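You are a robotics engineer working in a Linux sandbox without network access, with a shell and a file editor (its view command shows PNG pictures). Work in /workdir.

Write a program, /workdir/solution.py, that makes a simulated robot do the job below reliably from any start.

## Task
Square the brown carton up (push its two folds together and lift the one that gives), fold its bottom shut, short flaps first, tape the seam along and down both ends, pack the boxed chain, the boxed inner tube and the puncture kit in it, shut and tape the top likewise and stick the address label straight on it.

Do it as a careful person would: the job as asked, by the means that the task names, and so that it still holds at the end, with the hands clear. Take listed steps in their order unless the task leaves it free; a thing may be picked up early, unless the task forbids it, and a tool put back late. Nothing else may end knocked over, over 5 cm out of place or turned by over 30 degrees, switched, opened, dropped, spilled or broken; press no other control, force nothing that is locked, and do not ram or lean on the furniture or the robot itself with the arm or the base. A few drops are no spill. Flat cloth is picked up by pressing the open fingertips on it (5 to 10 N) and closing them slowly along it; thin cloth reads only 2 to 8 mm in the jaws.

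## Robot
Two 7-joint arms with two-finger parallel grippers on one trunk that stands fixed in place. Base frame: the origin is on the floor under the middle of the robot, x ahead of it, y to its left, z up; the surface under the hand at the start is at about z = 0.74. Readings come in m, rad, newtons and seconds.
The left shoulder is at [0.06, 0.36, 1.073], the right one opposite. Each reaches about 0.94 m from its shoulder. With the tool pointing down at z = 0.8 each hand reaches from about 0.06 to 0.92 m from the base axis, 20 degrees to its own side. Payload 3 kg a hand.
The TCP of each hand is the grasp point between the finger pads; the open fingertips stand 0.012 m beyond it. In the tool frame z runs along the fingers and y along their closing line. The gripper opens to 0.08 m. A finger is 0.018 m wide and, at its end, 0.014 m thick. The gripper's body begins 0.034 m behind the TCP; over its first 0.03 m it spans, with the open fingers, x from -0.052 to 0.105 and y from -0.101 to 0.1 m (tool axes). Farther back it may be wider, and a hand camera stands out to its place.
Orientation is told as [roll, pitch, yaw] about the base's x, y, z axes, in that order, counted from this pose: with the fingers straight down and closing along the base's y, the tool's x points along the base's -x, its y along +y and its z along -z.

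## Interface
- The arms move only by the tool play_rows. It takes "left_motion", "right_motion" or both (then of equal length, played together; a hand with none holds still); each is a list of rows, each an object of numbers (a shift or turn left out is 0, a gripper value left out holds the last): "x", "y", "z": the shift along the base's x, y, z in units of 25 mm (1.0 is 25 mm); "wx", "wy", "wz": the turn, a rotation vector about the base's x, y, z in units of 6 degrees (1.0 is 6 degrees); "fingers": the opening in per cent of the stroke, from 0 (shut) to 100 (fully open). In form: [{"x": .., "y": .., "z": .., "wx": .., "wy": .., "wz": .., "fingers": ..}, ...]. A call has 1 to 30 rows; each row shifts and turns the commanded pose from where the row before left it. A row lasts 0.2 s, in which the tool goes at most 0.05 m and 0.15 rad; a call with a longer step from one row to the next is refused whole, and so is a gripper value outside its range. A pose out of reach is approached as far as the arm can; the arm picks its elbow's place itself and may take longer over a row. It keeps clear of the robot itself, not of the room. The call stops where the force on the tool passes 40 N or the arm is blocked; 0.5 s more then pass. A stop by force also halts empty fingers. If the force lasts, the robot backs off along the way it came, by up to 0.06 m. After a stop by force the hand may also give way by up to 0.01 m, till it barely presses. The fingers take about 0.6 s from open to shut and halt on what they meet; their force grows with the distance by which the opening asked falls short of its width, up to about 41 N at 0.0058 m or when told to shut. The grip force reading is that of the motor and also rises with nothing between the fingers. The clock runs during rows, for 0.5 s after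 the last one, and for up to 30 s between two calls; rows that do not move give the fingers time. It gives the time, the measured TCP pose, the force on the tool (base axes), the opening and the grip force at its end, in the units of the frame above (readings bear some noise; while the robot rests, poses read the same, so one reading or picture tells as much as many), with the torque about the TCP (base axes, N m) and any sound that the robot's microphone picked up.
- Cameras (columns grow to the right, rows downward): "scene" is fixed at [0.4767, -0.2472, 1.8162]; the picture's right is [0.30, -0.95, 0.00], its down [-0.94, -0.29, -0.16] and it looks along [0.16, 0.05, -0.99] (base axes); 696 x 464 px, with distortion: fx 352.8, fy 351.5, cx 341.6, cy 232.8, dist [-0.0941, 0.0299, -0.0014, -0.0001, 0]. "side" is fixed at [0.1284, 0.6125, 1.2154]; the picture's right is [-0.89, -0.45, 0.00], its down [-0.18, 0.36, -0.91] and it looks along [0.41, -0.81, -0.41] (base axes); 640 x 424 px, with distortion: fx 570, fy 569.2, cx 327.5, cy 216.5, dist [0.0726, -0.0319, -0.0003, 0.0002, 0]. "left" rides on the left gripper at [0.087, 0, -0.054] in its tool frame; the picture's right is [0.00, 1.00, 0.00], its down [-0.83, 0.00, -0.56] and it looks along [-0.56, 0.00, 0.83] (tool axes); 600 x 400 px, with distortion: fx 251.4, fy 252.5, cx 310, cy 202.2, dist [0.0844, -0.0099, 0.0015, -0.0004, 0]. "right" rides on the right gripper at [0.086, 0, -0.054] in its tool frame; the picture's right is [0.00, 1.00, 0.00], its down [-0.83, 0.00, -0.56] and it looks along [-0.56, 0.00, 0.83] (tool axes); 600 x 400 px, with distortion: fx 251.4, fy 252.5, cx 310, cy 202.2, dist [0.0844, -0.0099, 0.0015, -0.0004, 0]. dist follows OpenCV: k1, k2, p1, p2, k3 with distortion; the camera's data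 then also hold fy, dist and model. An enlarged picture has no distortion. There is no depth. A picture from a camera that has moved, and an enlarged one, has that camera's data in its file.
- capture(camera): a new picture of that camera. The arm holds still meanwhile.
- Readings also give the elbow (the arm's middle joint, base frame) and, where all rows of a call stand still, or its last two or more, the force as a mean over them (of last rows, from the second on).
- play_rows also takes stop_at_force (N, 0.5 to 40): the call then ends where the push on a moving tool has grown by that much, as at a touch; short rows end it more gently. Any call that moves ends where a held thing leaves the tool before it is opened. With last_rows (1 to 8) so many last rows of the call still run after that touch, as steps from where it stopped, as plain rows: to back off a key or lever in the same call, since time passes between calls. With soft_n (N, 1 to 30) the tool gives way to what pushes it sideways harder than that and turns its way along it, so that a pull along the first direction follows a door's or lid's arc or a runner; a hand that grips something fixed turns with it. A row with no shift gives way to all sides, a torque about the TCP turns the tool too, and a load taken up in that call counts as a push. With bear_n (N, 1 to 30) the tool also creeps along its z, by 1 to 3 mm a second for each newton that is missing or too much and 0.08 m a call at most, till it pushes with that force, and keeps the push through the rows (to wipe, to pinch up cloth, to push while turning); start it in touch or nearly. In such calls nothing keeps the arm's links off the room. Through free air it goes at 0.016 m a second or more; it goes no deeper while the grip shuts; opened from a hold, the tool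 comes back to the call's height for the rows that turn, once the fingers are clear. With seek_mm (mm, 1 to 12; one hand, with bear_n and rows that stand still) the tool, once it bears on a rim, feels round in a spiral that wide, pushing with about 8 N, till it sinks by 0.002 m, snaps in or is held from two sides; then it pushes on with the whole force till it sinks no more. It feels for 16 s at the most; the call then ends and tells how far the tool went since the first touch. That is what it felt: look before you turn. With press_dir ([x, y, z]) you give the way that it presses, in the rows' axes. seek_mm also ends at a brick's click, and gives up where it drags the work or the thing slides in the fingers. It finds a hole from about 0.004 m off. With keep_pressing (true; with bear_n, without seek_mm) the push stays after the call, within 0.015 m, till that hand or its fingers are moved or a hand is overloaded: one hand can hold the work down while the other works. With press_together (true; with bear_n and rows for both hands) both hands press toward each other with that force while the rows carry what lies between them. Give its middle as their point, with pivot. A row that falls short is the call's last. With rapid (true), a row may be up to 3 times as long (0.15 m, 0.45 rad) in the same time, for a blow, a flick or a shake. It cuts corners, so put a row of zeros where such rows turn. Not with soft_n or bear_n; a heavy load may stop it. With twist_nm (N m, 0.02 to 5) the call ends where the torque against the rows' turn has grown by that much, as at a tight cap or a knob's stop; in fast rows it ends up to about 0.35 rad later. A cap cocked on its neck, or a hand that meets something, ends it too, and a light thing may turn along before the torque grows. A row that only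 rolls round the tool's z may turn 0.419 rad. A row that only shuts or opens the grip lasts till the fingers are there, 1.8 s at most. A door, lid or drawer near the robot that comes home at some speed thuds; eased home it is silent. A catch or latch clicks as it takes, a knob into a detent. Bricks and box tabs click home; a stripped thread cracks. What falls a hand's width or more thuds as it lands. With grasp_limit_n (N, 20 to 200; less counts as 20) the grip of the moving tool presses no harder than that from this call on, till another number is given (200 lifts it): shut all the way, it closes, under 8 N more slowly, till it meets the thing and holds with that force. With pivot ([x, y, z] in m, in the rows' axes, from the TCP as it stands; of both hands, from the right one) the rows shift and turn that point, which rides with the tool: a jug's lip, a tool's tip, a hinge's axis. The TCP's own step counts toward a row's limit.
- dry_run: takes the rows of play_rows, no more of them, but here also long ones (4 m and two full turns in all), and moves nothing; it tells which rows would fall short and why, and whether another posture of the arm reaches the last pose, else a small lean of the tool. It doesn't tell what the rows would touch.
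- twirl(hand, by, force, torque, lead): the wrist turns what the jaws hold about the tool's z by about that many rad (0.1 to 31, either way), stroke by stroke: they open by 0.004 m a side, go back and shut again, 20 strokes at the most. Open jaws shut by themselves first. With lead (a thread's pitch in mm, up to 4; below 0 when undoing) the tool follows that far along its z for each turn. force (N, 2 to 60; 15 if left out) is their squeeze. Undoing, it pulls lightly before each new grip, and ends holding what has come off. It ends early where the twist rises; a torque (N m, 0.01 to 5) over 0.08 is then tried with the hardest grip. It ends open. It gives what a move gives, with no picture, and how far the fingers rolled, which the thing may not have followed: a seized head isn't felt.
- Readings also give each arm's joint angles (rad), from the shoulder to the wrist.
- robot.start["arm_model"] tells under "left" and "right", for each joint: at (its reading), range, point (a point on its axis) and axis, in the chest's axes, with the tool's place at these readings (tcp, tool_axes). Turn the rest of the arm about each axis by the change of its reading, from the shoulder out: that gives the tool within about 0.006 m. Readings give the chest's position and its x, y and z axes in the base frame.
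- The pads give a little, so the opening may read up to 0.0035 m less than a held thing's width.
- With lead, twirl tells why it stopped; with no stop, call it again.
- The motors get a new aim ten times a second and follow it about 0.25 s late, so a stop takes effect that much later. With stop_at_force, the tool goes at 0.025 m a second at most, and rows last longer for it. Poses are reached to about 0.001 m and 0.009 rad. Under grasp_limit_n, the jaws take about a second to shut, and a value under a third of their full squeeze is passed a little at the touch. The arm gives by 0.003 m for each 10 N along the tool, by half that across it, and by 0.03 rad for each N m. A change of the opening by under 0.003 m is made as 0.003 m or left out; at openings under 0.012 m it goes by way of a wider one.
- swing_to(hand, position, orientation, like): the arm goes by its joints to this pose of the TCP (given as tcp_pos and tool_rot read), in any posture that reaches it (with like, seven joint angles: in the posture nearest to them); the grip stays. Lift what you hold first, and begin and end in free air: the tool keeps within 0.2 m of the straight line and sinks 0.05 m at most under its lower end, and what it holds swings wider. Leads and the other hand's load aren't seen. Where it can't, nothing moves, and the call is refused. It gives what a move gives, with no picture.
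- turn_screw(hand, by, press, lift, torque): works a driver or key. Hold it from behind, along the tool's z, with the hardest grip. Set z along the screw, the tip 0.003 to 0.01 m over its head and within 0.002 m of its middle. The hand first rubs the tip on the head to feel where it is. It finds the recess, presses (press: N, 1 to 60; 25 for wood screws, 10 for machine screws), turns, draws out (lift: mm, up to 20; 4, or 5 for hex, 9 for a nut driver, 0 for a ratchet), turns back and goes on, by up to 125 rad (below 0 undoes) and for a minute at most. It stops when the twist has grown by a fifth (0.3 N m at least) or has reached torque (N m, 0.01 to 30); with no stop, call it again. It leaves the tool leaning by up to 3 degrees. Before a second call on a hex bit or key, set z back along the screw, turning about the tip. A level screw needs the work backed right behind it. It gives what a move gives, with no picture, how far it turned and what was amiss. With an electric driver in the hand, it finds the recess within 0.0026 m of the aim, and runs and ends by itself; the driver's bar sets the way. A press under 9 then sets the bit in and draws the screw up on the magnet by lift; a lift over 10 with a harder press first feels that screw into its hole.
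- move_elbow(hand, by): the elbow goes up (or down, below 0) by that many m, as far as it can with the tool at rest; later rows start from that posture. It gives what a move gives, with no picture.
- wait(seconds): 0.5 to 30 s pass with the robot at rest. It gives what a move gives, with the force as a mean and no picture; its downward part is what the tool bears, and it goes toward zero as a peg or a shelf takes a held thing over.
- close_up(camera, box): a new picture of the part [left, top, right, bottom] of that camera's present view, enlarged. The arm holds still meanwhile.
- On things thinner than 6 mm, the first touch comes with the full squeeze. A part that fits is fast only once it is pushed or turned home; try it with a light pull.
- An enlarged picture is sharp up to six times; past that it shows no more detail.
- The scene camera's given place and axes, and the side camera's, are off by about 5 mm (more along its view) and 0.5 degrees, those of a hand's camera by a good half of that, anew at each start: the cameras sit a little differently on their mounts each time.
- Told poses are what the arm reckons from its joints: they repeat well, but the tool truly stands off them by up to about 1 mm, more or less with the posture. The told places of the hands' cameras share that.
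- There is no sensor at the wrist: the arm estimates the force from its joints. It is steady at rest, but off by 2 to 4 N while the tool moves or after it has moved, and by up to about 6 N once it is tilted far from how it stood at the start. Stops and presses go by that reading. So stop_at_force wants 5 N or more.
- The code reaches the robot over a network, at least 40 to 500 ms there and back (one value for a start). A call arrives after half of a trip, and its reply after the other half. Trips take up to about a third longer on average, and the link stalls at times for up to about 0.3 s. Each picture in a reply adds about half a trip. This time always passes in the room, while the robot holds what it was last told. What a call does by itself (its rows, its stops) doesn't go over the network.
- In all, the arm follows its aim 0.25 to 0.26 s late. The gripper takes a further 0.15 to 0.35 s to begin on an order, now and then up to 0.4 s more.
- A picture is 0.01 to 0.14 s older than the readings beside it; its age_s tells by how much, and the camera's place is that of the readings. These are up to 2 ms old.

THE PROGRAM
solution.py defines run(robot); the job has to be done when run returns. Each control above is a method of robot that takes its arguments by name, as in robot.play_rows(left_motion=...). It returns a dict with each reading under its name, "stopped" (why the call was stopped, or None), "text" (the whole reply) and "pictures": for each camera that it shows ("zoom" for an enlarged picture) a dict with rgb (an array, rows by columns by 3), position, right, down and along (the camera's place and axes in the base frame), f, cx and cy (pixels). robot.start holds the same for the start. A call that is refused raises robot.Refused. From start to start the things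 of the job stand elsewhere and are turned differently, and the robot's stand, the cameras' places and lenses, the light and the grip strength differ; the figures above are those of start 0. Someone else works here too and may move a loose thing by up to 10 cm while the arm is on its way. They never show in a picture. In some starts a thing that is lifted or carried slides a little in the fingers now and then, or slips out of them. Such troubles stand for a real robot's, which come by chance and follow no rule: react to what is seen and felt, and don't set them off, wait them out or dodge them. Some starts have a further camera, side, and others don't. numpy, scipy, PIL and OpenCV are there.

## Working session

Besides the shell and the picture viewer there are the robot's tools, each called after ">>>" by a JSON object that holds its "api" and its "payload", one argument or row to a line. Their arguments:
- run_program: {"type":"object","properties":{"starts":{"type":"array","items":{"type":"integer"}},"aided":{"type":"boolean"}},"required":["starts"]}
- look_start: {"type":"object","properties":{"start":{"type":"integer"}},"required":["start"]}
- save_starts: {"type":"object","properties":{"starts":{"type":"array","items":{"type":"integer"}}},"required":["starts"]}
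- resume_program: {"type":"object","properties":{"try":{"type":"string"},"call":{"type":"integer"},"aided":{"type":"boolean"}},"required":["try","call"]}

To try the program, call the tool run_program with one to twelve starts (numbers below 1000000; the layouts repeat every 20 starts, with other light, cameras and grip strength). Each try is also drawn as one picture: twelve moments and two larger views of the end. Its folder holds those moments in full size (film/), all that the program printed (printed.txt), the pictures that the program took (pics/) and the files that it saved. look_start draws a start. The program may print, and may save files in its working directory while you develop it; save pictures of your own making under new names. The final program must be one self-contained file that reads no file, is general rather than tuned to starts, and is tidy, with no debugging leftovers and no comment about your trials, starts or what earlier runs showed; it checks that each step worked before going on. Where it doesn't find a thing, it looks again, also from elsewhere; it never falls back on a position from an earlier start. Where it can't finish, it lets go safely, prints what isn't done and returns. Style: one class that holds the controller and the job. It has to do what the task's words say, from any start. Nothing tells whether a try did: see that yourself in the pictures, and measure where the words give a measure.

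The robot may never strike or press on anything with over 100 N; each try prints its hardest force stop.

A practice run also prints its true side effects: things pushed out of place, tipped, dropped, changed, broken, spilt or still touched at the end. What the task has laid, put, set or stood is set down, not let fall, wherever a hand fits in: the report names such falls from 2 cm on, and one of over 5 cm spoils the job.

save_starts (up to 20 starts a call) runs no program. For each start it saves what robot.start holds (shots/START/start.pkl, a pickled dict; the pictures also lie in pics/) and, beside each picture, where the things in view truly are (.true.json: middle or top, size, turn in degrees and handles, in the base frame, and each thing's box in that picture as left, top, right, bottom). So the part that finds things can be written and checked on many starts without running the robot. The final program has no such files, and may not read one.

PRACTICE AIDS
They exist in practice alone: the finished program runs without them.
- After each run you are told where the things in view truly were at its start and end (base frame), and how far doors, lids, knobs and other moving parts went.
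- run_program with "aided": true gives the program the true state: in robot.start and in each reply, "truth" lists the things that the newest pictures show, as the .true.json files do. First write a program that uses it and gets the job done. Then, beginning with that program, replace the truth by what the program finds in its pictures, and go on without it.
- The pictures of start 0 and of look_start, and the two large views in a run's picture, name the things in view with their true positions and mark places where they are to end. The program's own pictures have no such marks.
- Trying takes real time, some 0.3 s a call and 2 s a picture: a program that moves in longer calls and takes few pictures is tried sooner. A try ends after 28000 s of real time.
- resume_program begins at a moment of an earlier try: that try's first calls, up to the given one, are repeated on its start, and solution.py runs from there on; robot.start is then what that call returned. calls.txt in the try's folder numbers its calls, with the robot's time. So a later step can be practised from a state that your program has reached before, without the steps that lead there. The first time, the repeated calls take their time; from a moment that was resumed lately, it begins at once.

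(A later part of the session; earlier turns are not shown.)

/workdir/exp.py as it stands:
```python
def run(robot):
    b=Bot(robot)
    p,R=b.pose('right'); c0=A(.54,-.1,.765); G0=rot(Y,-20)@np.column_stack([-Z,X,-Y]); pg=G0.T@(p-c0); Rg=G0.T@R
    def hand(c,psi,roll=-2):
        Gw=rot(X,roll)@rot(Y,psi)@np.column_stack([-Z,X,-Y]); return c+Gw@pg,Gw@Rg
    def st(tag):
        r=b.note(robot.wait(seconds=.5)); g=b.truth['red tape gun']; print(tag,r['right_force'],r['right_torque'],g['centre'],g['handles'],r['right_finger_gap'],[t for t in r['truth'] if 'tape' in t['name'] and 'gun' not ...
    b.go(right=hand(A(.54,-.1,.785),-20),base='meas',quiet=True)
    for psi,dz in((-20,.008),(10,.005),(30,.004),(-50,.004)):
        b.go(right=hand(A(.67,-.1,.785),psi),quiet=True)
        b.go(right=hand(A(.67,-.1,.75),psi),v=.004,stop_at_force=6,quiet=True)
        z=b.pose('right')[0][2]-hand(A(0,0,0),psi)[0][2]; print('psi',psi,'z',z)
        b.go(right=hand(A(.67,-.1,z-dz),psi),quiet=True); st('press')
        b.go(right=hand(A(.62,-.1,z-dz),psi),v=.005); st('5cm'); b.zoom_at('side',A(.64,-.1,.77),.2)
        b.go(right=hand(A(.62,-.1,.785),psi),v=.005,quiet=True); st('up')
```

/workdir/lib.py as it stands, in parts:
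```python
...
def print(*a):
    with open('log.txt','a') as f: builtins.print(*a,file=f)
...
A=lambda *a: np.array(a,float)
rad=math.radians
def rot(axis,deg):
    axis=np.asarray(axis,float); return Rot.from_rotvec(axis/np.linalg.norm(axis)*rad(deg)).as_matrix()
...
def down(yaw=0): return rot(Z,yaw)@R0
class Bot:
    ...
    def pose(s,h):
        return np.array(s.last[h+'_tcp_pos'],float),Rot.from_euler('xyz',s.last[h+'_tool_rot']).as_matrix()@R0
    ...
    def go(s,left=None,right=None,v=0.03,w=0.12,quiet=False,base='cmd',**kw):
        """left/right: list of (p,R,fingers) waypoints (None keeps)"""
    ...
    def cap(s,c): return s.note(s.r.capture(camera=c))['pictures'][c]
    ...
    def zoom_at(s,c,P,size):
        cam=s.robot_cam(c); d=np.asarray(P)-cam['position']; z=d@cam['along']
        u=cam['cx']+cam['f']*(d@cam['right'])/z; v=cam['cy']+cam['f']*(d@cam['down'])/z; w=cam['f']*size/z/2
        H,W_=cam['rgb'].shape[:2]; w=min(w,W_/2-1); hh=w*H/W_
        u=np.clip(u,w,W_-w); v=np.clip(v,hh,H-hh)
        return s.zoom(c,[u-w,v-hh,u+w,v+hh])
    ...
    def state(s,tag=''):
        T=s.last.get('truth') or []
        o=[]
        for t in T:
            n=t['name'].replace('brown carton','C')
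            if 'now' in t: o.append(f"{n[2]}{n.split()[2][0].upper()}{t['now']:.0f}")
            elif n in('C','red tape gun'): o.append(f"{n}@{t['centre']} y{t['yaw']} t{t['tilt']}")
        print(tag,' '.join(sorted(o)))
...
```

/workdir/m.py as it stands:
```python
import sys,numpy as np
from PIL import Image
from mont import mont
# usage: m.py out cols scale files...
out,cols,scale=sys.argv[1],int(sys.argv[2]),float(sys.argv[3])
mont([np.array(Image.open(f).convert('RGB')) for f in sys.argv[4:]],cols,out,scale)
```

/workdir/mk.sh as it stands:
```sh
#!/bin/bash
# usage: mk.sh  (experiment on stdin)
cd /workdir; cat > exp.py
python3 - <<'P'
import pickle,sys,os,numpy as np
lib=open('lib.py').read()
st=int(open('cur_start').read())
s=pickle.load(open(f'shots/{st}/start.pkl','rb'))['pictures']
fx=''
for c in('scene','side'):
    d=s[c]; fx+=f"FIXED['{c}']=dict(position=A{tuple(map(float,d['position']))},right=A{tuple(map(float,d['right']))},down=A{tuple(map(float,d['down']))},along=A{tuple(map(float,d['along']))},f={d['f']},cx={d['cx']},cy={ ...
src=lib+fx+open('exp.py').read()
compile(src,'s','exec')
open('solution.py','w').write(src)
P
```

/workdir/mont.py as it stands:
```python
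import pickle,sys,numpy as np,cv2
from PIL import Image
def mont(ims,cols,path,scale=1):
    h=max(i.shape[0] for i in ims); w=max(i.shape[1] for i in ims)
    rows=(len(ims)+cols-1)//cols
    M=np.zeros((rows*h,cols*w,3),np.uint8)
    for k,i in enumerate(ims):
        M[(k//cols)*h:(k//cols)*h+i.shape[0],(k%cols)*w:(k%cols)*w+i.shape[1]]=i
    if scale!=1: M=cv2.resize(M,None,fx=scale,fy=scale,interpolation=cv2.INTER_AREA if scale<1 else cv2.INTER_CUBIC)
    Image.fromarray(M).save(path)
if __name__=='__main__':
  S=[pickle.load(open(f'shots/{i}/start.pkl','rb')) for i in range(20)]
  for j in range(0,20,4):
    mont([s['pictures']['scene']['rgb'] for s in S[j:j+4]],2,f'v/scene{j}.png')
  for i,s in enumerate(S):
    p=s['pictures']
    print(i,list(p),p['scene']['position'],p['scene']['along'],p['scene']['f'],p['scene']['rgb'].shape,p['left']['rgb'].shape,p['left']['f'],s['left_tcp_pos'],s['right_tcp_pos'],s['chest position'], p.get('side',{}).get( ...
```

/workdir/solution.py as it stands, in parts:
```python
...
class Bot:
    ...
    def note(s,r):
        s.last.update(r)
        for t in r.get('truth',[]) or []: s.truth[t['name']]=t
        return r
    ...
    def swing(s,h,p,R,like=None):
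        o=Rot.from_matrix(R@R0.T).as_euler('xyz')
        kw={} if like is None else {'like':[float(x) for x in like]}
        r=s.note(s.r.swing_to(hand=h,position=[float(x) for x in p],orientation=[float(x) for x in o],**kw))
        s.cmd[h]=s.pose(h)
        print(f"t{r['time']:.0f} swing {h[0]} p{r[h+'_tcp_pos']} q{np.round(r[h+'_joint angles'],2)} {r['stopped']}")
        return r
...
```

>>> {"api": "resume_program", "payload": {
  "try": "018_start14",
  "call": 31,
  "aided": true
}}

```text
start 14: the program ran to its end; ended at 106 s after 37 calls; force stops 0; side effects: parcel left is still touched; parcel gun is still touched; picture: runs/019_start14/film.png
truly, at the start (base frame, m): brown carton middle [0.569, -0.099, 0.742], turned -86.0 degrees; boxed chain middle [0.553, 0.209, 0.757], turned 4.0 degrees; brown carton inside top [0.53, -0.102, 0.819], turned -86.0 degrees; boxed inner tube middle [0.547, 0.289, 0.766], turned 4.0 degrees; puncture kit middle [0.56, 0.129, 0.756], turned 4.0 degrees; address label middle [0.744, -0.305, 0.815], turned -98.0 degrees; brown carton back wall middle [0.579, -0.249, 0.751], turned to 178.0 degrees (shut 90.0, open 0.0); brown carton back top flap middle [0.663, -0.244, 0.751], turned to 0.0 degrees (shut 90.0, open 0.0); brown carton right wall middle [0.581, -0.284, 0.744], turned to 2.0 degrees (shut 90.0, open 0.0); brown carton right top flap middle [0.661, -0.279, 0.744], turned to 0.0 degrees (shut 90.0, open 0.0); brown carton back bottom flap middle [0.495, -0.254, 0.751], turned to 0.0 degrees (shut 90.0, open 0.0); order tray middle [0.553, 0.209, 0.747], turned -86.0 degrees; brown carton right bottom flap middle [0.501, -0.289, 0.744], turned to -0.0 degrees (shut 90.0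, open 0.0); label feeder middle [0.769, -0.309, 0.777], turned -98.0 degrees; brown carton front top flap middle [0.653, -0.094, 0.742], turned to 0.0 degrees (shut 90.0, open 0.0); brown carton left wall middle [0.567, -0.064, 0.749], turned to 2.0 degrees (shut 90.0, open 0.0)
truly, at the end (base frame, m): brown carton middle [0.571, -0.1, 0.742], turned -87.0 degrees; boxed chain middle [0.553, 0.209, 0.757], turned 4.0 degrees; brown carton inside top [0.531, -0.102, 0.818], turned -87.0 degrees; boxed inner tube middle [0.547, 0.289, 0.766], turned 4.0 degrees; puncture kit middle [0.56, 0.129, 0.756], turned 4.0 degrees; address label middle [0.744, -0.305, 0.815], turned -98.0 degrees; brown carton left wall middle [0.569, -0.065, 0.748], turned to 2.0 degrees (shut 90.0, open 0.0); red tape gun middle [0.541, -0.097, 0.915], turned -3.0 degrees; brown carton left top flap middle [0.649, -0.06, 0.748], turned to 0.3 degrees (shut 90.0, open 0.0); brown carton left bottom flap middle [0.489, -0.069, 0.748], turned to 0.0 degrees (shut 90.0, open 0.0); brown carton front top flap middle [0.654, -0.095, 0.742], turned to 0.0 degrees (shut 90.0, open 0.0); brown carton front bottom flap middle [0.487, -0.104, 0.742], turned to 0.0 degrees (shut 90.0, open 0.0); order tray middle [0.553, 0.209, 0.747], turned -86.0 degrees; brown carton back bottom flap middle [0.495, -0.254, 0.751], turned to 0.0 degrees (shut 90.0, open 0.0); brown carton back wall middle [0.579, -0.249, 0.751], turned to 178.0 degrees (shut 90.0, open 0.0); brown carton back top flap middle [0.662, -0.245, 0.751], turned to 0.0 degrees (shut 90.0, open 0.0)
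truly, parts that move: brown carton back wall turns from 90 (shut) to 0 (open) degrees: 178 at the start, 178 to 178 on the way, 178 at the end; brown carton back top flap turns from 90 (shut) to 0 (open) degrees: 0 at the start, 0 to 0 on the way, 0 at the end; brown carton right wall turns from 90 (shut) to 0 (open) degrees: 2 at the start, 2 to 2 on the way, 2 at the end; brown carton right top flap turns from 90 (shut) to 0 (open) degrees: 0 at the start, 0 to 0 on the way, 0 at the end; brown carton back bottom flap turns from 90 (shut) to 0 (open) degrees: 0 at the start, 0 to 0 on the way, 0 at the end; brown carton right bottom flap turns from 90 (shut) to 0 (open) degrees: -0 at the start, -0 to -0 on the way, -0 at the end; brown carton front top flap turns from 90 (shut) to 0 (open) degrees: 0 at the start, 0 to 0.1 on the way, 0 at the end; brown carton left wall turns from 90 (shut) to 0 (open) degrees: 2 at the start, 2 to 2 on the way, 2 at the end
```

```bash
cd /workdir && sed -i 's|ls $d/pics/\*zoom.png >/dev/null 2>&1 && python3 m.py v/a.png ${1:-2} ${2:-1} $d/pics/\*zoom.png|f=$(ls $d/pics/*zoom.png 2>/dev/null \| tail -${3:-6}); [ -n "$f" ] \&\& python3 m.py v/a.png ${1:-2} ${2:-1} $f|' z.sh && cat z.sh && ./z.sh 2 0.8 4 | cut -c1-250
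```

```text
#!/bin/bash
cd /workdir; d=$(ls -d runs/* | tail -1); f=$(ls $d/pics/*zoom.png 2>/dev/null | tail -${3:-6}); [ -n "$f" ] && python3 m.py v/a.png ${1:-2} ${2:-1} $f; echo $d $(date +%T); cat $d/log.txt
runs/019_start14 06:45:08
STOP stopped in row 7 (right hand): the force on the tool changed by as much as 
t51 r p[ 0.6374 -0.0916  0.9447] err[ 0.1 -0.1 15.1] 0.9d F[-2.3, -1.2, -2.2] gap0.022 q[ 0.18  0.58 -0.07  1.95  1.68  1.5  -2.88]
psi -20 z 0.7650863081947121
t52 r p[ 0.6372 -0.0904  0.9433] err[-0.1  1.1  6.6] 0.9d F[-2.6, -4.2, 10.3] gap0.022 q[ 0.19  0.59 -0.07  1.95  1.68  1.5  -2.91]
press [-2.5, -4.1, 11.4] [-0.28, 0.33, -0.64] [0.668, -0.095, 0.913] [[0.618, -0.093, 0.993]] 0.022 [] 
t57 r p[ 0.5886 -0.0909  0.9429] err[1.3 0.6 6.2] 1.7d F[0.0, -2.7, 11.1] gap0.022 q[ 0.19  0.49 -0.06  2.12  1.69  1.5  -3.  ]
5cm [-0.8, -3.4, 12.2] [-0.41, -0.25, -0.52] [0.62, -0.095, 0.913] [[0.568, -0.093, 0.992]] 0.022 [] 
up [-3.2, -2.8, -4.5] [-0.08, 0.83, -0.73] [0.618, -0.096, 0.934] [[0.568, -0.093, 1.015]] 0.022 [] 
STOP stopped in row 7 (right hand): the force on the tool changed by as much as 
t66 r p[ 0.7316 -0.0922  0.9366] err[ 0.  -0.4 14.7] 0.3d F[-2.6, -2.0, -2.1] gap0.022 q[ 0.16  0.83 -0.07  1.55  1.66  1.5  -2.21]
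psi 10 z 0.7647202264285031
t66 r p[ 0.7319 -0.0917  0.9362] err[0.3 0.1 4.6] 0.2d F[-1.2, -3.8, 7.4] gap0.022 q[ 0.16  0.83 -0.07  1.55  1.66  1.5  -2.21]
press [-1.0, -3.7, 7.3] [-0.4, 0.81, -0.5] [0.743, -0.096, 0.894] [[0.741, -0.093, 0.989]] 0.022 [] 
t71 r p[ 0.682  -0.0909  0.9362] err[0.4 0.9 4.6] 0.5d F[-0.8, -4.2, 8.3] gap0.022 q[ 0.16  0.7  -0.05  1.77  1.66  1.5  -2.3 ]
5cm [-1.0, -4.2, 8.4] [-0.34, 1.1, -0.58] [0.693, -0.096, 0.894] [[0.692, -0.093, 0.989]] 0.022 [] 
up [-1.5, -3.8, -3.8] [0.02, 0.54, -0.55] [0.693, -0.097, 0.915] [[0.69, -0.094, 1.01]] 0.022 [] 
STOP stopped in row 8 (right hand): the force on the tool changed by as much as 
t80 r p[ 0.7869 -0.0922  0.9033] err[ 0.2  0.7 12.8] 0.8d F[-2.5, -3.2, -2.3] gap0.022 q[ 0.13  1.07 -0.06  1.21  1.65  1.5  -1.75]
psi 30 z 0.7628395770312821
press [0.1, -1.6, 6.0] [-0.05, 1.3, -0.53] [0.783, -0.098, 0.86] [[0.815, -0.095, 0.95]] 0.022 [] 
t85 r p[ 0.7371 -0.0933  0.9033] err[ 0.4 -0.4  4. ] 0.9d F[-0.7, -2.5, 5.4] gap0.022 q[ 0.14  0.91 -0.05  1.49  1.65  1.5  -1.87]
5cm [-0.6, -2.8, 5.0] [0.0, 1.32, -0.58] [0.732, -0.099, 0.86] [[0.764, -0.096, 0.95]] 0.022 [] 
up [-3.4, -1.4, -5.2] [0.05, 0.43, -0.68] [0.733, -0.099, 0.883] [[0.762, -0.096, 0.973]] 0.022 [] 
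STOP stopped in row 9 (right hand): the force on the tool changed by as much as 
t96 r p[ 0.5509 -0.0934  0.8973] err[-0.9 -0.5  8.1] 1.4d F[-4.0, -3.7, -1.4] gap0.022 q[ 0.17  0.53 -0.04  2.2   1.7   1.51 -3.64]
psi -50 z 0.7581003064720275
press [-1.3, -2.6, 4.8] [-0.15, -0.4, -0.58] [0.592, -0.097, 0.889] [[0.507, -0.094, 0.932]] 0.022 [] 
t101 r p[ 0.5033 -0.093   0.8966] err[ 1.5 -0.1  3.3] 1.5d F[-0.9, -3.5, 4.0] gap0.022 q[ 0.76  0.54 -0.61  2.36  1.87  1.74 -3.67]
5cm [-1.1, -3.5, 3.8] [-0.07, -0.26, -0.61] [0.542, -0.097, 0.889] [[0.457, -0.094, 0.932]] 0.022 [] 
up [-2.2, -1.6, -5.0] [0.11, 0.58, -0.67] [0.541, -0.097, 0.915] [[0.458, -0.094, 0.961]] 0.022 [] 
```

View /workdir/v/a.png

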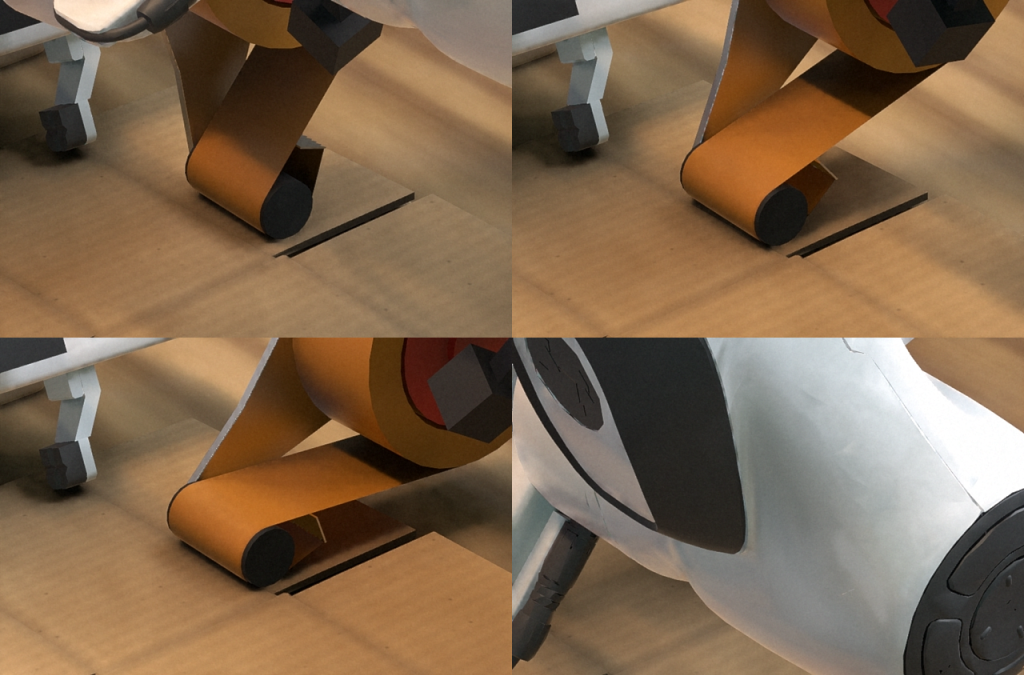

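```bash
cd /workdir
./mk.sh <<'E'
def run(robot):
    b=Bot(robot); b.state()
    t=b.truth['brown carton']; yaw=t['yaw']; u=rot(Z,yaw)@X; v=np.cross(Z,u)
    c=np.array(t['centre']); c[2]=.74+.079; c=c+u*.012   # tube centre
    F0=np.column_stack([u,v,Z])
    def hands(c,F,half,ph=35,off=A(0,0,.035),f=70):
        o={}
        for h,s in(('left',-1),('right',1)):
            R=rot(X,ph)@rot(Y,s*45)@down(0 if s<0 else 180)
            P=off+X*s*half
            o[h]=(c+F@(P-R@A(-.009,0,.012)),F@R,f)
        return o
    H=hands(c+u*.006,F0,.114+.03)
    b.go(left=(b.pose('left')[0]+Z*.05-u*.02,),right=(b.pose('right')[0]+Z*.05+u*.02,),quiet=True)
    b.go(**H)
    b.go(**hands(c+u*.003,F0,.114-.004),v=.005); b.state('sq')
    W=[]
    for a in np.linspace(0,90,10):
        cc=c.copy(); cc[2]=.74+.079*math.cos(rad(a))+.1205*math.sin(rad(a))+.012
        W.append(hands(cc,rot(u,-a)@F0,.110))
    b.go(left=[w['left'] for w in W[:6]],right=[w['right'] for w in W[:6]],v=.015,w=.08); b.state('mid'); b.zoom_at('side',c+Z*.05,.6)
    b.go(left=[w['left'] for w in W[6:]],right=[w['right'] for w in W[6:]],v=.015,w=.08); b.state('end')
    cc[2]=.74+.121; F1=rot(u,-90)@F0
    b.go(**hands(cc,F1,.110),v=.004); b.state('down'); b.zoom_at('side',c+Z*.05,.6)
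    b.go(**hands(cc,F1,.15),v=.008); b.cap('scene'); b.state('rel')
    for k,t in b.truth.items():
        if 'carton' in k: print(k,t.get('centre'),t.get('pivot'),t.get('now'))
E
```

```text
(no output)
```

>>> {"api": "resume_program", "payload": {
  "try": "016_start14",
  "call": 27,
  "aided": true
}}

```text
start 14: the program ran to its end; ended at 86 s after 10 calls; force stops 1, the hardest at 50 N; side effects: none; picture: runs/020_start14/film.png
truly, at the start (base frame, m): brown carton middle [0.569, -0.099, 0.742], turned -86.0 degrees; boxed chain middle [0.553, 0.209, 0.757], turned 4.0 degrees; brown carton inside top [0.53, -0.102, 0.819], turned -86.0 degrees; boxed inner tube middle [0.547, 0.289, 0.766], turned 4.0 degrees; puncture kit middle [0.56, 0.129, 0.756], turned 4.0 degrees; address label middle [0.744, -0.305, 0.815], turned -98.0 degrees; brown carton back wall middle [0.579, -0.249, 0.751], turned to 178.0 degrees (shut 90.0, open 0.0); brown carton back top flap middle [0.663, -0.244, 0.751], turned to 0.0 degrees (shut 90.0, open 0.0); brown carton right wall middle [0.581, -0.284, 0.744], turned to 2.0 degrees (shut 90.0, open 0.0); brown carton right top flap middle [0.661, -0.279, 0.744], turned to 0.0 degrees (shut 90.0, open 0.0); brown carton back bottom flap middle [0.495, -0.254, 0.751], turned to 0.0 degrees (shut 90.0, open 0.0); order tray middle [0.553, 0.209, 0.747], turned -86.0 degrees; brown carton right bottom flap middle [0.501, -0.289, 0.744], turned to -0.0 degrees (shut 90.0, open 0.0); label feeder middle [0.769, -0.309, 0.777], turned -98.0 degrees; brown carton front top flap middle [0.653, -0.094, 0.742], turned to 0.0 degrees (shut 90.0, open 0.0); brown carton left wall middle [0.567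, -0.064, 0.749], turned to 2.0 degrees (shut 90.0, open 0.0)
truly, at the end (base frame, m): brown carton middle [0.439, -0.154, 0.861], turned -85.0 degrees; boxed chain middle [0.553, 0.209, 0.757], turned 4.0 degrees; brown carton inside top [0.516, -0.147, 0.901], turned -85.0 degrees; boxed inner tube middle [0.547, 0.289, 0.766], turned 4.0 degrees; puncture kit middle [0.56, 0.129, 0.756], turned 4.0 degrees; address label middle [0.744, -0.305, 0.815], turned -98.0 degrees; brown carton left wall middle [0.507, -0.036, 0.861], turned to 89.8 degrees (shut 90.0, open 0.0); brown carton right wall middle [0.526, -0.259, 0.861], turned to 89.8 degrees (shut 90.0, open 0.0); brown carton left bottom flap middle [0.507, -0.036, 0.941], turned to 0.0 degrees (shut 90.0, open 0.0); brown carton left top flap middle [0.507, -0.036, 0.782], turned to 0.0 degrees (shut 90.0, open 0.0); brown carton right top flap middle [0.526, -0.259, 0.782], turned to -0.0 degrees (shut 90.0, open 0.0); brown carton right bottom flap middle [0.526, -0.259, 0.941], turned to -0.0 degrees (shut 90.0, open 0.0); brown carton back wall middle [0.593, -0.141, 0.861], turned to 90.2 degrees (shut 90.0, open 0.0); brown carton back top flap middle [0.592, -0.141, 0.778], turned to 0.2 degrees (shut 90.0, open 0.0); brown carton back bottom flap middle [0.593, -0.141, 0.945], turned to 0.0 degrees (shut 90.0, open 0.0); brown carton front top flap middle [0.44, -0.154, 0.778], turned to 0.6 degrees (shut 90.0, open 0.0)
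truly, parts that move: brown carton back wall turns from 90 (shut) to 0 (open) degrees: 178 at the start, 45 to 178 on the way, 90.2 at the end; brown carton back top flap turns from 90 (shut) to 0 (open) degrees: 0 at the start, 0 to 0.2 on the way, 0.2 at the end; brown carton right wall turns from 90 (shut) to 0 (open) degrees: 2 at the start, 2 to 135 on the way, 89.8 at the end; brown carton right top flap turns from 90 (shut) to 0 (open) degrees: 0 at the start, 0 to 0 on the way, -0 at the end; brown carton back bottom flap turns from 90 (shut) to 0 (open) degrees: 0 at the start, 0 to 0 on the way, 0 at the end; brown carton right bottom flap turns from 90 (shut) to 0 (open) degrees: -0 at the start, -0 to -0 on the way, -0 at the end; brown carton front top flap turns from 90 (shut) to 0 (open) degrees: 0 at the start, 0 to 0.6 on the way, 0.6 at the end; brown carton left wall turns from 90 (shut) to 0 (open) degrees: 2 at the start, 2 to 135 on the way, 89.8 at the end
```

```bash
cd /workdir && ./z.sh 2 0.8 2 | cut -c1-250
```

```text
runs/020_start14 06:47:27
 C@[0.514, -0.135, 0.742] y-85.0 t0 bB0 bT0 bW99 fT0 lB0 lT0 lW81 rB-0 rT-0 rW81
t72 l p[0.5005 0.0052 0.8555] err[-0.  -0.  -0.2] 0.3d F[0.1, -0.1, -0.2] gap0.0562 q[-0.85  1.41  1.22  2.28 -2.62  0.48  0.37]
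t72 r p[ 0.5284 -0.312   0.8556] err[ 0.2 -0.7 -0.1] 0.2d F[-2.6, -0.9, 0.6] gap0.0562 q[-0.42  0.26  0.3   2.5   1.54  0.83 -3.43]
t74 l p[ 0.5027 -0.0234  0.8554] err[-0.5  2.3 -0.3] 0.4d F[-2.5, 7.4, -0.5] gap0.0562 q[-0.77  1.43  1.23  2.23 -2.59  0.51  0.37]
t74 r p[ 0.526  -0.2788  0.856 ] err[ 1.  -4.4  0.3] 0.4d F[-1.4, -7.6, 0.9] gap0.0562 q[-0.38  0.24  0.34  2.52  1.64  0.78 -3.44]
sq C@[0.516, -0.149, 0.742] y-85.0 t0 bB0 bT0 bW91 fB0 lB0 lT0 lW89 rB-0 rT-0 rW89
t78 l p[ 0.532  -0.0175  0.9192] err[ 0.6  2.7 -0.4] 0.2d F[-3.7, 7.5, -0.6] gap0.0562 q[-0.8   1.43  1.38  2.14 -1.02  0.62 -0.37]
t78 r p[ 0.5543 -0.2726  0.9196] err[ 1.1 -3.7 -0. ] 0.4d F[-0.8, -7.9, -0.7] gap0.0562 q[-0.3   0.29  0.25  2.17  0.73  1.18 -2.06]
mid C@[0.457, -0.152, 0.845] y-85.0 t50 bB0 bT0 bW90 fB0 lB0 lT0 lW90 rB-0 rT-0 rW90
t82 l p[ 0.5423 -0.0167  0.873 ] err[ 1.5  2.7 -0.7] 0.2d F[-2.9, 8.3, -0.8] gap0.0562 q[-0.66  1.48  1.28  1.85 -0.3   0.94 -0.54]
t82 r p[ 0.5636 -0.2719  0.8726] err[ 1.1 -3.8 -1.1] 0.4d F[-0.8, -8.7, -0.6] gap0.0562 q[-0.25  0.72  0.2   1.71  0.56  1.67 -1.51]
end C@[0.439, -0.153, 0.87] y-85.0 t90 bB0 bT0 bW90 fB0 lB0 lT0 lW90 rB-0 rT-0 rW90
t83 l p[ 0.5423 -0.0167  0.8626] err[1.5 2.7 0.4] 0.3d F[-1.9, 8.0, 3.6] gap0.0558 q[-0.64  1.44  1.24  1.85 -0.23  0.92 -0.6 ]
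t83 r p[ 0.5647 -0.2719  0.8634] err[ 2.2 -3.8  1.2] 0.4d F[-0.7, -11.1, 5.7] gap0.0562 q[-0.25  0.74  0.2   1.7   0.56  1.66 -1.51]
down C@[0.44, -0.154, 0.861] y-85.0 t90 bB0 bT0 bW90 fB0 lB0 lT0 lW90 rB-0 rT-0 rW90
t85 l p[0.5379 0.0208 0.8614] err[ 0.6  0.3 -0.8] 0.3d F[-2.0, 1.6, 0.4] gap0.0562 q[-0.74  1.42  1.23  1.92 -0.23  0.94 -0.62]
t85 r p[ 0.5671 -0.3087  0.8614] err[ 1.1 -0.7 -0.8] 0.4d F[-2.6, -1.1, -0.2] gap0.0562 q[-0.29  0.76  0.17  1.66  0.52  1.71 -1.54]
rel C@[0.439, -0.154, 0.861] y-85.0 t90 bB0 bT0 bW90 fT1 lB0 lT0 lW90 rB-0 rT-0 rW90
brown carton [0.439, -0.154, 0.861] None None
brown carton inside None None None
brown carton left wall [0.507, -0.036, 0.861] [0.581, -0.032, 0.861] 89.8
brown carton right wall [0.526, -0.259, 0.861] [0.451, -0.263, 0.861] 89.8
brown carton left top flap [0.507, -0.036, 0.782] [0.507, -0.036, 0.82] 0.0
brown carton left bottom flap [0.507, -0.036, 0.941] [0.507, -0.036, 0.903] 0.0
brown carton right bottom flap [0.526, -0.259, 0.941] [0.526, -0.259, 0.903] -0.0
brown carton right top flap [0.526, -0.259, 0.782] [0.526, -0.259, 0.82] -0.0
brown carton back wall [0.593, -0.141, 0.861] [0.6, -0.251, 0.861] 90.2
brown carton back bottom flap [0.593, -0.141, 0.945] [0.593, -0.141, 0.907] 0.0
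brown carton back top flap [0.592, -0.141, 0.778] [0.593, -0.141, 0.816] 0.2
brown carton front top flap [0.44, -0.154, 0.778] [0.439, -0.154, 0.816] 0.6
brown carton front bottom flap [0.44, -0.154, 0.945] [0.44, -0.154, 0.907] 0.1
```

View /workdir/v/a.png

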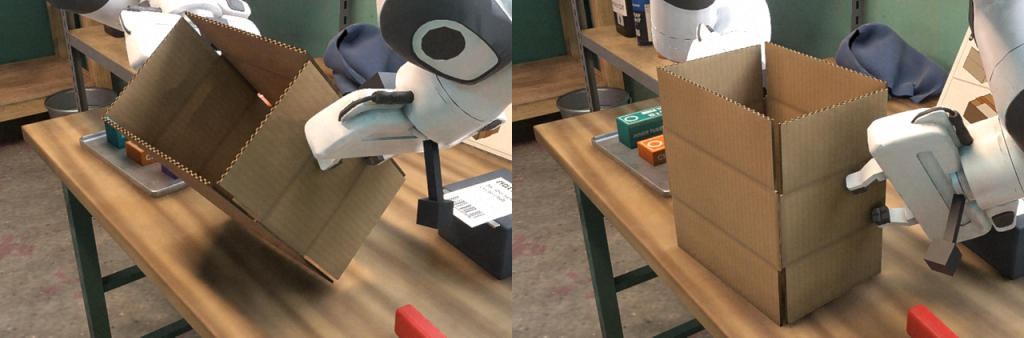

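```bash
cd /workdir
./mk.sh <<'E'
def run(robot):
    b=Bot(robot); b.state()
    yaw=-85; u=rot(Z,yaw)@X; v=np.cross(Z,u); c=A(.5165,-.1475,0)
    def push(s,th,r,t,off=0):
        inw=-s*u; hinge=c+s*u*.112+Z*.903
        e=Z*math.cos(rad(th))+inw*math.sin(rad(th)); n=-inw*math.cos(rad(th))+Z*math.sin(rad(th))
        R=rot(v,s*t)@down(yaw+(0 if s<0 else 180))
        sup=.009*(abs(n@R[:,0])+abs(n@R[:,2]))
        return (hinge+e*r+n*(.002+sup+off)-R@A(0,0,.003),R,0)
    b.go(left=(b.pose('left')[0]+Z*.1-u*.03,),right=(b.pose('right')[0]+Z*.1+u*.03,),quiet=True)
    b.swing('left',*push(-1,0,.04,55,.04)[:2],like=[0,.5,0,2,1,1,-1.5])
    def arc(ths,r,t,off=0):
        rr=b.go(left=[push(-1,a,r,t,off) for a in ths],right=[push(1,a,r,t,off) for a in ths],v=.012,quiet=True); b.state(f"{ths[-1]} {rr['left_force']} {rr['right_force']}")
    arc([0],.03,55,.03); arc([0],.03,55); arc([15,30],.027,55); arc([15,0],.027,55,.005)
    arc([15,30,45,60],.025,55); arc([45,30,15,0],.025,55,.005)
    arc([15,30,45,60,75,90],.02,55);b.zoom_at('side',c+Z*.92,.5);  arc([75,60,45,30,15],.02,55,.005)
    arc([30,45,60,75,90],.02,55); b.note(robot.wait(seconds=10)); arc([75,60,45,30,15],.02,55,.005)
    arc([30,45,60,75,90,105,118],.02,52); arc([105,90,75,60,45,30],.02,55,.005)
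    b.zoom_at('side',c+Z*.92,.5)
    b.note(robot.wait(seconds=10)); b.state()
E
```

```text
(no output)
```

>>> {"api": "resume_program", "payload": {
  "try": "020_start14",
  "call": 37,
  "aided": true
}}

```text
start 14: the program ran to its end; ended at 136 s after 18 calls; force stops 4, the hardest at 42 N; side effects: parcel left bottom is still touched; parcel right bottom is still touched; picture: runs/021_start14/film.png
truly, at the start (base frame, m): brown carton middle [0.569, -0.099, 0.742], turned -86.0 degrees; boxed chain middle [0.553, 0.209, 0.757], turned 4.0 degrees; brown carton inside top [0.53, -0.102, 0.819], turned -86.0 degrees; boxed inner tube middle [0.547, 0.289, 0.766], turned 4.0 degrees; puncture kit middle [0.56, 0.129, 0.756], turned 4.0 degrees; address label middle [0.744, -0.305, 0.815], turned -98.0 degrees; brown carton back wall middle [0.579, -0.249, 0.751], turned to 178.0 degrees (shut 90.0, open 0.0); brown carton back top flap middle [0.663, -0.244, 0.751], turned to 0.0 degrees (shut 90.0, open 0.0); brown carton right wall middle [0.581, -0.284, 0.744], turned to 2.0 degrees (shut 90.0, open 0.0); brown carton right top flap middle [0.661, -0.279, 0.744], turned to 0.0 degrees (shut 90.0, open 0.0); brown carton back bottom flap middle [0.495, -0.254, 0.751], turned to 0.0 degrees (shut 90.0, open 0.0); order tray middle [0.553, 0.209, 0.747], turned -86.0 degrees; brown carton right bottom flap middle [0.501, -0.289, 0.744], turned to -0.0 degrees (shut 90.0, open 0.0); label feeder middle [0.769, -0.309, 0.777], turned -98.0 degrees; brown carton front top flap middle [0.653, -0.094, 0.742], turned to 0.0 degrees (shut 90.0, open 0.0); brown carton left wall middle [0.567, -0.064, 0.749], turned to 2.0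 degrees (shut 90.0, open 0.0)
truly, at the end (base frame, m): brown carton middle [0.438, -0.154, 0.861], turned -81.0 degrees; boxed chain middle [0.553, 0.209, 0.757], turned 4.0 degrees; brown carton inside top [0.514, -0.141, 0.901], turned -81.0 degrees; boxed inner tube middle [0.547, 0.289, 0.766], turned 4.0 degrees; address label middle [0.744, -0.305, 0.815], turned -98.0 degrees; brown carton right bottom flap middle [0.532, -0.237, 0.934], turned to 35.4 degrees (shut 90.0, open 0.0); brown carton left bottom flap middle [0.499, -0.062, 0.934], turned to 37.3 degrees (shut 90.0, open 0.0); brown carton right wall middle [0.533, -0.259, 0.861], turned to 84.0 degrees (shut 90.0, open 0.0); brown carton left wall middle [0.497, -0.039, 0.861], turned to 84.0 degrees (shut 90.0, open 0.0); brown carton back bottom flap middle [0.593, -0.144, 0.945], turned to -1.3 degrees (shut 90.0, open 0.0); brown carton front bottom flap middle [0.437, -0.154, 0.945], turned to -1.5 degrees (shut 90.0, open 0.0); brown carton right top flap middle [0.533, -0.259, 0.782], turned to -0.0 degrees (shut 90.0, open 0.0); brown carton left top flap middle [0.497, -0.039, 0.782], turned to 0.0 degrees (shut 90.0, open 0.0); brown carton back wall middle [0.592, -0.144, 0.861], turned to 96.0 degrees (shut 90.0, open 0.0); brown carton back top flap middle [0.59, -0.145, 0.778], turned to 2.1 degrees (shut 90.0, open 0.0); brown carton front top flap middle [0.438, -0.154, 0.778], turned to -1.0 degrees (shut 90.0, open 0.0)
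truly, parts that move: brown carton back wall turns from 90 (shut) to 0 (open) degrees: 178 at the start, 90.1 to 178 on the way, 96 at the end; brown carton back top flap turns from 90 (shut) to 0 (open) degrees: 0 at the start, 0 to 2.6 on the way, 2.1 at the end; brown carton right wall turns from 90 (shut) to 0 (open) degrees: 2 at the start, 2 to 89.9 on the way, 84 at the end; brown carton right top flap turns from 90 (shut) to 0 (open) degrees: 0 at the start, 0 to 0 on the way, -0 at the end; brown carton back bottom flap turns from 90 (shut) to 0 (open) degrees: 0 at the start, -1.5 to 0 on the way, -1.3 at the end; brown carton right bottom flap turns from 90 (shut) to 0 (open) degrees: -0 at the start, -0 to 35.8 on the way, 35.4 at the end; brown carton front top flap turns from 90 (shut) to 0 (open) degrees: 0 at the start, -1 to 0.6 on the way, -1 at the end; brown carton left wall turns from 90 (shut) to 0 (open) degrees: 2 at the start, 2 to 89.9 on the way, 84 at the end
```

```bash
cd /workdir && ./z.sh 2 0.8 2 | cut -c1-250
```

```text
runs/021_start14 06:51:34
 C@[0.439, -0.154, 0.861] y-85.0 t90 bB0 bT0 bW90 fT1 lB0 lT0 lW90 rB-0 rT-0 rW90
t91 swing l p[0.5017, 0.0208, 0.9442] q[ 0.78  0.16 -0.27  2.36  1.65  0.78 -2.34] None
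0 [-1.5, 0.4, 0.1] [-0.1, -1.5, 1.5] C@[0.435, -0.179, 0.861] y-84.0 t90 bB0 bT0 bW95 fB0 lB0 lT0 lW85 rB1 rT-0 rW85
0 [-2.5, 0.0, -0.2] [-2.2, -3.3, -0.5] C@[0.43, -0.15, 0.861] y-82.0 t90 bB0 bT0 bW96 fB0 lB0 lT0 lW84 rB1 rT-0 rW84
t97 l p[ 0.5081 -0.0323  0.9337] err[ 1.3  4.5 -0.3] 0.6d F[-2.1, 9.8, -0.6] gap0.0 q[ 0.82  0.26 -0.21  2.24  1.7   0.72 -2.31]
30 [-2.1, 9.8, -0.6] [-0.9, -10.5, -0.4] C@[0.431, -0.15, 0.863] y-83.0 t90 bB0 bT1 bW95 fB0 lB25 lT0 lW85 rB23 rT-0 rW85
0 [-1.5, 0.7, 0.5] [-2.0, -0.3, -0.5] C@[0.431, -0.151, 0.861] y-83.0 t90 bB0 bT1 bW95 fB0 lB9 lT0 lW85 rB8 rT-0 rW85
t100 l p[ 0.5102 -0.0369  0.928 ] err[ 2.4 11.2 -1.3] 1.2d F[-4.4, 21.9, 0.2] gap0.0 q[ 0.81  0.28 -0.2   2.22  1.71  0.7  -2.3 ]
t100 r p[ 0.5275 -0.2572  0.9302] err[  2.3 -10.3   0.9] 1.1d F[0.5, -23.0, 0.3] gap0.0 q[-0.38  0.17  0.31  2.36  1.04  1.11 -2.44]
60 [-4.4, 21.9, 0.2] [0.5, -23.0, 0.3] C@[0.433, -0.152, 0.863] y-83.0 t90 bB-0 bT1 bW94 fB-0 lB38 lT0 lW86 rB36 rT-0 rW86
0 [-1.8, -0.6, 0.1] [-2.0, -1.2, -0.3] C@[0.43, -0.154, 0.861] y-82.0 t90 bB-0 bT1 bW94 fB-0 lB16 lT0 lW86 rB15 rT-0 rW86
STOP stopped in row 6 (right hand): the force on the tool passed its limit at 40
t104 l p[ 0.5131 -0.0353  0.9248] err[ 4.8 18.1  5.5] 1.5d F[-1.9, 3.8, 3.5] gap0.0 q[ 0.8   0.29 -0.18  2.22  1.71  0.7  -2.31]
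t104 r p[ 0.5308 -0.2623  0.9257] err[  6.1 -20.7   6.4] 2.2d F[-1.1, -6.3, 2.8] gap0.0101 q[-0.37  0.18  0.3   2.36  1.04  1.09 -2.45]
90 [-1.9, 3.8, 3.5] [-1.1, -6.3, 2.8] C@[0.439, -0.152, 0.861] y-81.0 t90 bB-1 bT3 bW96 fB-2 lB36 lT0 lW84 rB30 rT-0 rW84
15 [-1.6, -0.6, 0.0] [-1.4, -1.7, -0.4] C@[0.431, -0.152, 0.861] y-81.0 t90 bB-1 bT1 bW95 fB-2 lB20 lT0 lW85 rB16 rT-0 rW85
STOP stopped in row 6 (right hand): the force on the tool passed its limit at 40
t108 l p[ 0.5122 -0.0353  0.9249] err[ 3.9 18.1  5.6] 1.1d F[-3.3, 6.2, 7.6] gap0.0 q[ 0.78  0.28 -0.17  2.22  1.73  0.7  -2.33]
t108 r p[ 0.5314 -0.2608  0.9259] err[  6.7 -19.2   6.6] 1.8d F[-3.0, -4.2, 5.3] gap0.0 q[-0.37  0.18  0.3   2.36  1.05  1.09 -2.46]
90 [-3.3, 6.2, 7.6] [-3.0, -4.2, 5.3] C@[0.437, -0.151, 0.861] y-82.0 t90 bB-2 bT1 bW96 fB-1 lB36 lT0 lW84 rB33 rT-0 rW84
15 [-0.5, 0.9, -0.3] [-1.8, -2.2, 0.3] C@[0.431, -0.153, 0.861] y-81.0 t90 bB-2 bT0 bW95 fB-2 lB22 lT0 lW85 rB17 rT-0 rW85
STOP stopped in row 7 (left hand): the force on the tool passed its limit at 41 
t124 l p[ 0.5112 -0.0372  0.9252] err[ 2.6 19.8 18.8] 1.2d F[-1.1, 3.3, 3.5] gap0.0 q[ 0.79  0.28 -0.15  2.22  1.66  0.64 -2.26]
t124 r p[ 0.5297 -0.2611  0.9259] err[  5.3 -23.1  19.5] 1.8d F[-1.8, -6.4, 1.0] gap0.0 q[-0.35  0.16  0.3   2.37  1.02  1.05 -2.42]
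118 [-1.1, 3.3, 3.5] [-1.8, -6.4, 1.0] C@[0.436, -0.153, 0.861] y-81.0 t90 bB-1 bT1 bW96 fB-2 lB39 lT0 lW84 rB35 rT-0 rW84
STOP stopped in row 4 (left hand): the force on the tool passed its limit at 42 
t125 l p[ 0.5135 -0.037   0.9253] err[ 7.4 -8.  -5.1] 2.3d F[-2.4, 4.9, 3.7] gap0.0004 q[ 0.78  0.28 -0.15  2.22  1.7   0.67 -2.29]
t125 r p[ 0.5335 -0.2602  0.9254] err[ 6.6  5.8 -5. ] 2.5d F[-1.8, -4.6, 7.0] gap0.0 q[-0.36  0.18  0.3   2.36  1.04  1.08 -2.45]
30 [-2.4, 4.9, 3.7] [-1.8, -4.6, 7.0] C@[0.439, -0.154, 0.861] y-81.0 t90 bB-1 bT2 bW96 fB-2 lB37 lT0 lW84 rB35 rT-0 rW84
 C@[0.438, -0.154, 0.861] y-81.0 t90 bB-1 bT2 bW96 fB-2 lB37 lT0 lW84 rB35 rT-0 rW84
```

View /workdir/v/a.png

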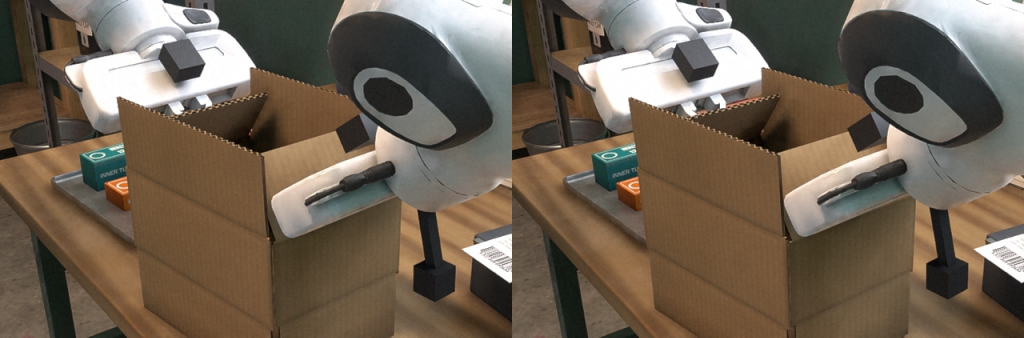

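```bash
cd /workdir && ./mk.sh <<'E'
def run(robot):
    b=Bot(robot); b.state()
    yaw=-85; u=rot(Z,yaw)@X; v=np.cross(Z,u); c=A(.5165,-.1475,0)
    def push(s,th,r,off=0,t=0):
        inw=-s*u; hinge=c+s*u*.112+Z*.903
        e=Z*math.cos(rad(th))+inw*math.sin(rad(th)); n=-inw*math.cos(rad(th))+Z*math.sin(rad(th))
        R=rot(u,-t)@down(yaw+90)
        tip=hinge+e*r+n*(.002+off)   # outer-lower edge of inner finger (inner-lower when past 90)
        return (tip-inw*(.054 if th<=90 else .054-min(.014,(th-90)/15*.014))-R@A(0,0,.012),R,100)
    b.go(left=(b.pose('left')[0]+Z*.15-u*.03,),right=(b.pose('right')[0]+Z*.15+u*.03,),quiet=True)
    b.swing('left',*push(-1,0,.1,.06)[:2],like=[0,.5,0,2,0,.7,0])
    b.swing('right',*push(1,0,.1,.06)[:2],like=[0,.5,0,2,0,.7,0])
    def arc(ths,r,off=0,t=0):
        rr=b.go(left=[push(-1,a,r,off,t) for a in ths],right=[push(1,a,r,off,t) for a in ths],v=.012,quiet=True); b.state(f"{ths[-1]} {rr['left_force']} {rr['right_force']}")
    arc([0],.05,.03); arc([0],.05,.002); arc([15],.05);arc([30],.05); arc([15,0],.05,.005)
    arc([15,30,45,60],.04); arc([45,30,15],.04,.005)
    arc([30,45,60,75,90],.03);b.zoom_at('side',c+Z*.92,.5);  arc([75,60,45,30],.03,.005)
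    arc([45,60,75,90],.03); b.note(robot.wait(seconds=10)); arc([75,60,45,30],.03,.005)
    arc([45,60,75,90,105,120],.032); arc([135],.035);b.zoom_at('side',c+Z*.92,.5); arc([120,105,90,75,60,45],.03,.005)
    b.zoom_at('side',c+Z*.92,.5)
    b.note(robot.wait(seconds=10)); b.state()
E
```

```text
(no output)
```

>>> {"api": "resume_program", "payload": {
  "try": "020_start14",
  "call": 37,
  "aided": true
}}

```text
start 14: the program ran to its end; ended at 141 s after 22 calls; force stops 0; side effects: none; picture: runs/022_start14/film.png
truly, at the start (base frame, m): brown carton middle [0.569, -0.099, 0.742], turned -86.0 degrees; boxed chain middle [0.553, 0.209, 0.757], turned 4.0 degrees; brown carton inside top [0.53, -0.102, 0.819], turned -86.0 degrees; boxed inner tube middle [0.547, 0.289, 0.766], turned 4.0 degrees; puncture kit middle [0.56, 0.129, 0.756], turned 4.0 degrees; address label middle [0.744, -0.305, 0.815], turned -98.0 degrees; brown carton back wall middle [0.579, -0.249, 0.751], turned to 178.0 degrees (shut 90.0, open 0.0); brown carton back top flap middle [0.663, -0.244, 0.751], turned to 0.0 degrees (shut 90.0, open 0.0); brown carton right wall middle [0.581, -0.284, 0.744], turned to 2.0 degrees (shut 90.0, open 0.0); brown carton right top flap middle [0.661, -0.279, 0.744], turned to 0.0 degrees (shut 90.0, open 0.0); brown carton back bottom flap middle [0.495, -0.254, 0.751], turned to 0.0 degrees (shut 90.0, open 0.0); order tray middle [0.553, 0.209, 0.747], turned -86.0 degrees; brown carton right bottom flap middle [0.501, -0.289, 0.744], turned to -0.0 degrees (shut 90.0, open 0.0); label feeder middle [0.769, -0.309, 0.777], turned -98.0 degrees; brown carton front top flap middle [0.653, -0.094, 0.742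], turned to 0.0 degrees (shut 90.0, open 0.0); brown carton left wall middle [0.567, -0.064, 0.749], turned to 2.0 degrees (shut 90.0, open 0.0)
truly, at the end (base frame, m): brown carton middle [0.442, -0.152, 0.861], turned -87.0 degrees; boxed chain middle [0.553, 0.209, 0.757], turned 4.0 degrees; brown carton inside top [0.518, -0.148, 0.901], turned -87.0 degrees; boxed inner tube middle [0.547, 0.289, 0.766], turned 4.0 degrees; puncture kit middle [0.56, 0.129, 0.756], turned 4.0 degrees; address label middle [0.744, -0.305, 0.815], turned -98.0 degrees; brown carton right bottom flap middle [0.522, -0.225, 0.917], turned to 69.2 degrees (shut 90.0, open 0.0); brown carton left bottom flap middle [0.514, -0.073, 0.917], turned to 68.8 degrees (shut 90.0, open 0.0); brown carton right wall middle [0.524, -0.261, 0.861], turned to 89.2 degrees (shut 90.0, open 0.0); brown carton left wall middle [0.513, -0.038, 0.861], turned to 89.2 degrees (shut 90.0, open 0.0); brown carton right top flap middle [0.524, -0.261, 0.782], turned to -0.0 degrees (shut 90.0, open 0.0); brown carton back bottom flap middle [0.595, -0.147, 0.945], turned to 0.0 degrees (shut 90.0, open 0.0); brown carton left top flap middle [0.513, -0.038, 0.782], turned to 0.0 degrees (shut 90.0, open 0.0); brown carton front bottom flap middle [0.442, -0.152, 0.945], turned to 0.6 degrees (shut 90.0, open 0.0); brown carton back wall middle [0.595, -0.147, 0.861], turned to 90.8 degrees (shut 90.0, open 0.0); brown carton back top flap middle [0.595, -0.147, 0.778], turned to 0.6 degrees (shut 90.0, open 0.0)
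truly, parts that move: brown carton back wall turns from 90 (shut) to 0 (open) degrees: 178 at the start, 89.4 to 178 on the way, 90.8 at the end; brown carton back top flap turns from 90 (shut) to 0 (open) degrees: 0 at the start, 0 to 0.9 on the way, 0.6 at the end; brown carton right wall turns from 90 (shut) to 0 (open) degrees: 2 at the start, 2 to 90.6 on the way, 89.2 at the end; brown carton right top flap turns from 90 (shut) to 0 (open) degrees: 0 at the start, 0 to 0 on the way, -0 at the end; brown carton back bottom flap turns from 90 (shut) to 0 (open) degrees: 0 at the start, 0 to 0 on the way, 0 at the end; brown carton right bottom flap turns from 90 (shut) to 0 (open) degrees: -0 at the start, -0 to 130.9 on the way, 69.2 at the end; brown carton front top flap turns from 90 (shut) to 0 (open) degrees: 0 at the start, 0 to 0.8 on the way, 0.8 at the end; brown carton left wall turns from 90 (shut) to 0 (open) degrees: 2 at the start, 2 to 90.6 on the way, 89.2 at the end
```

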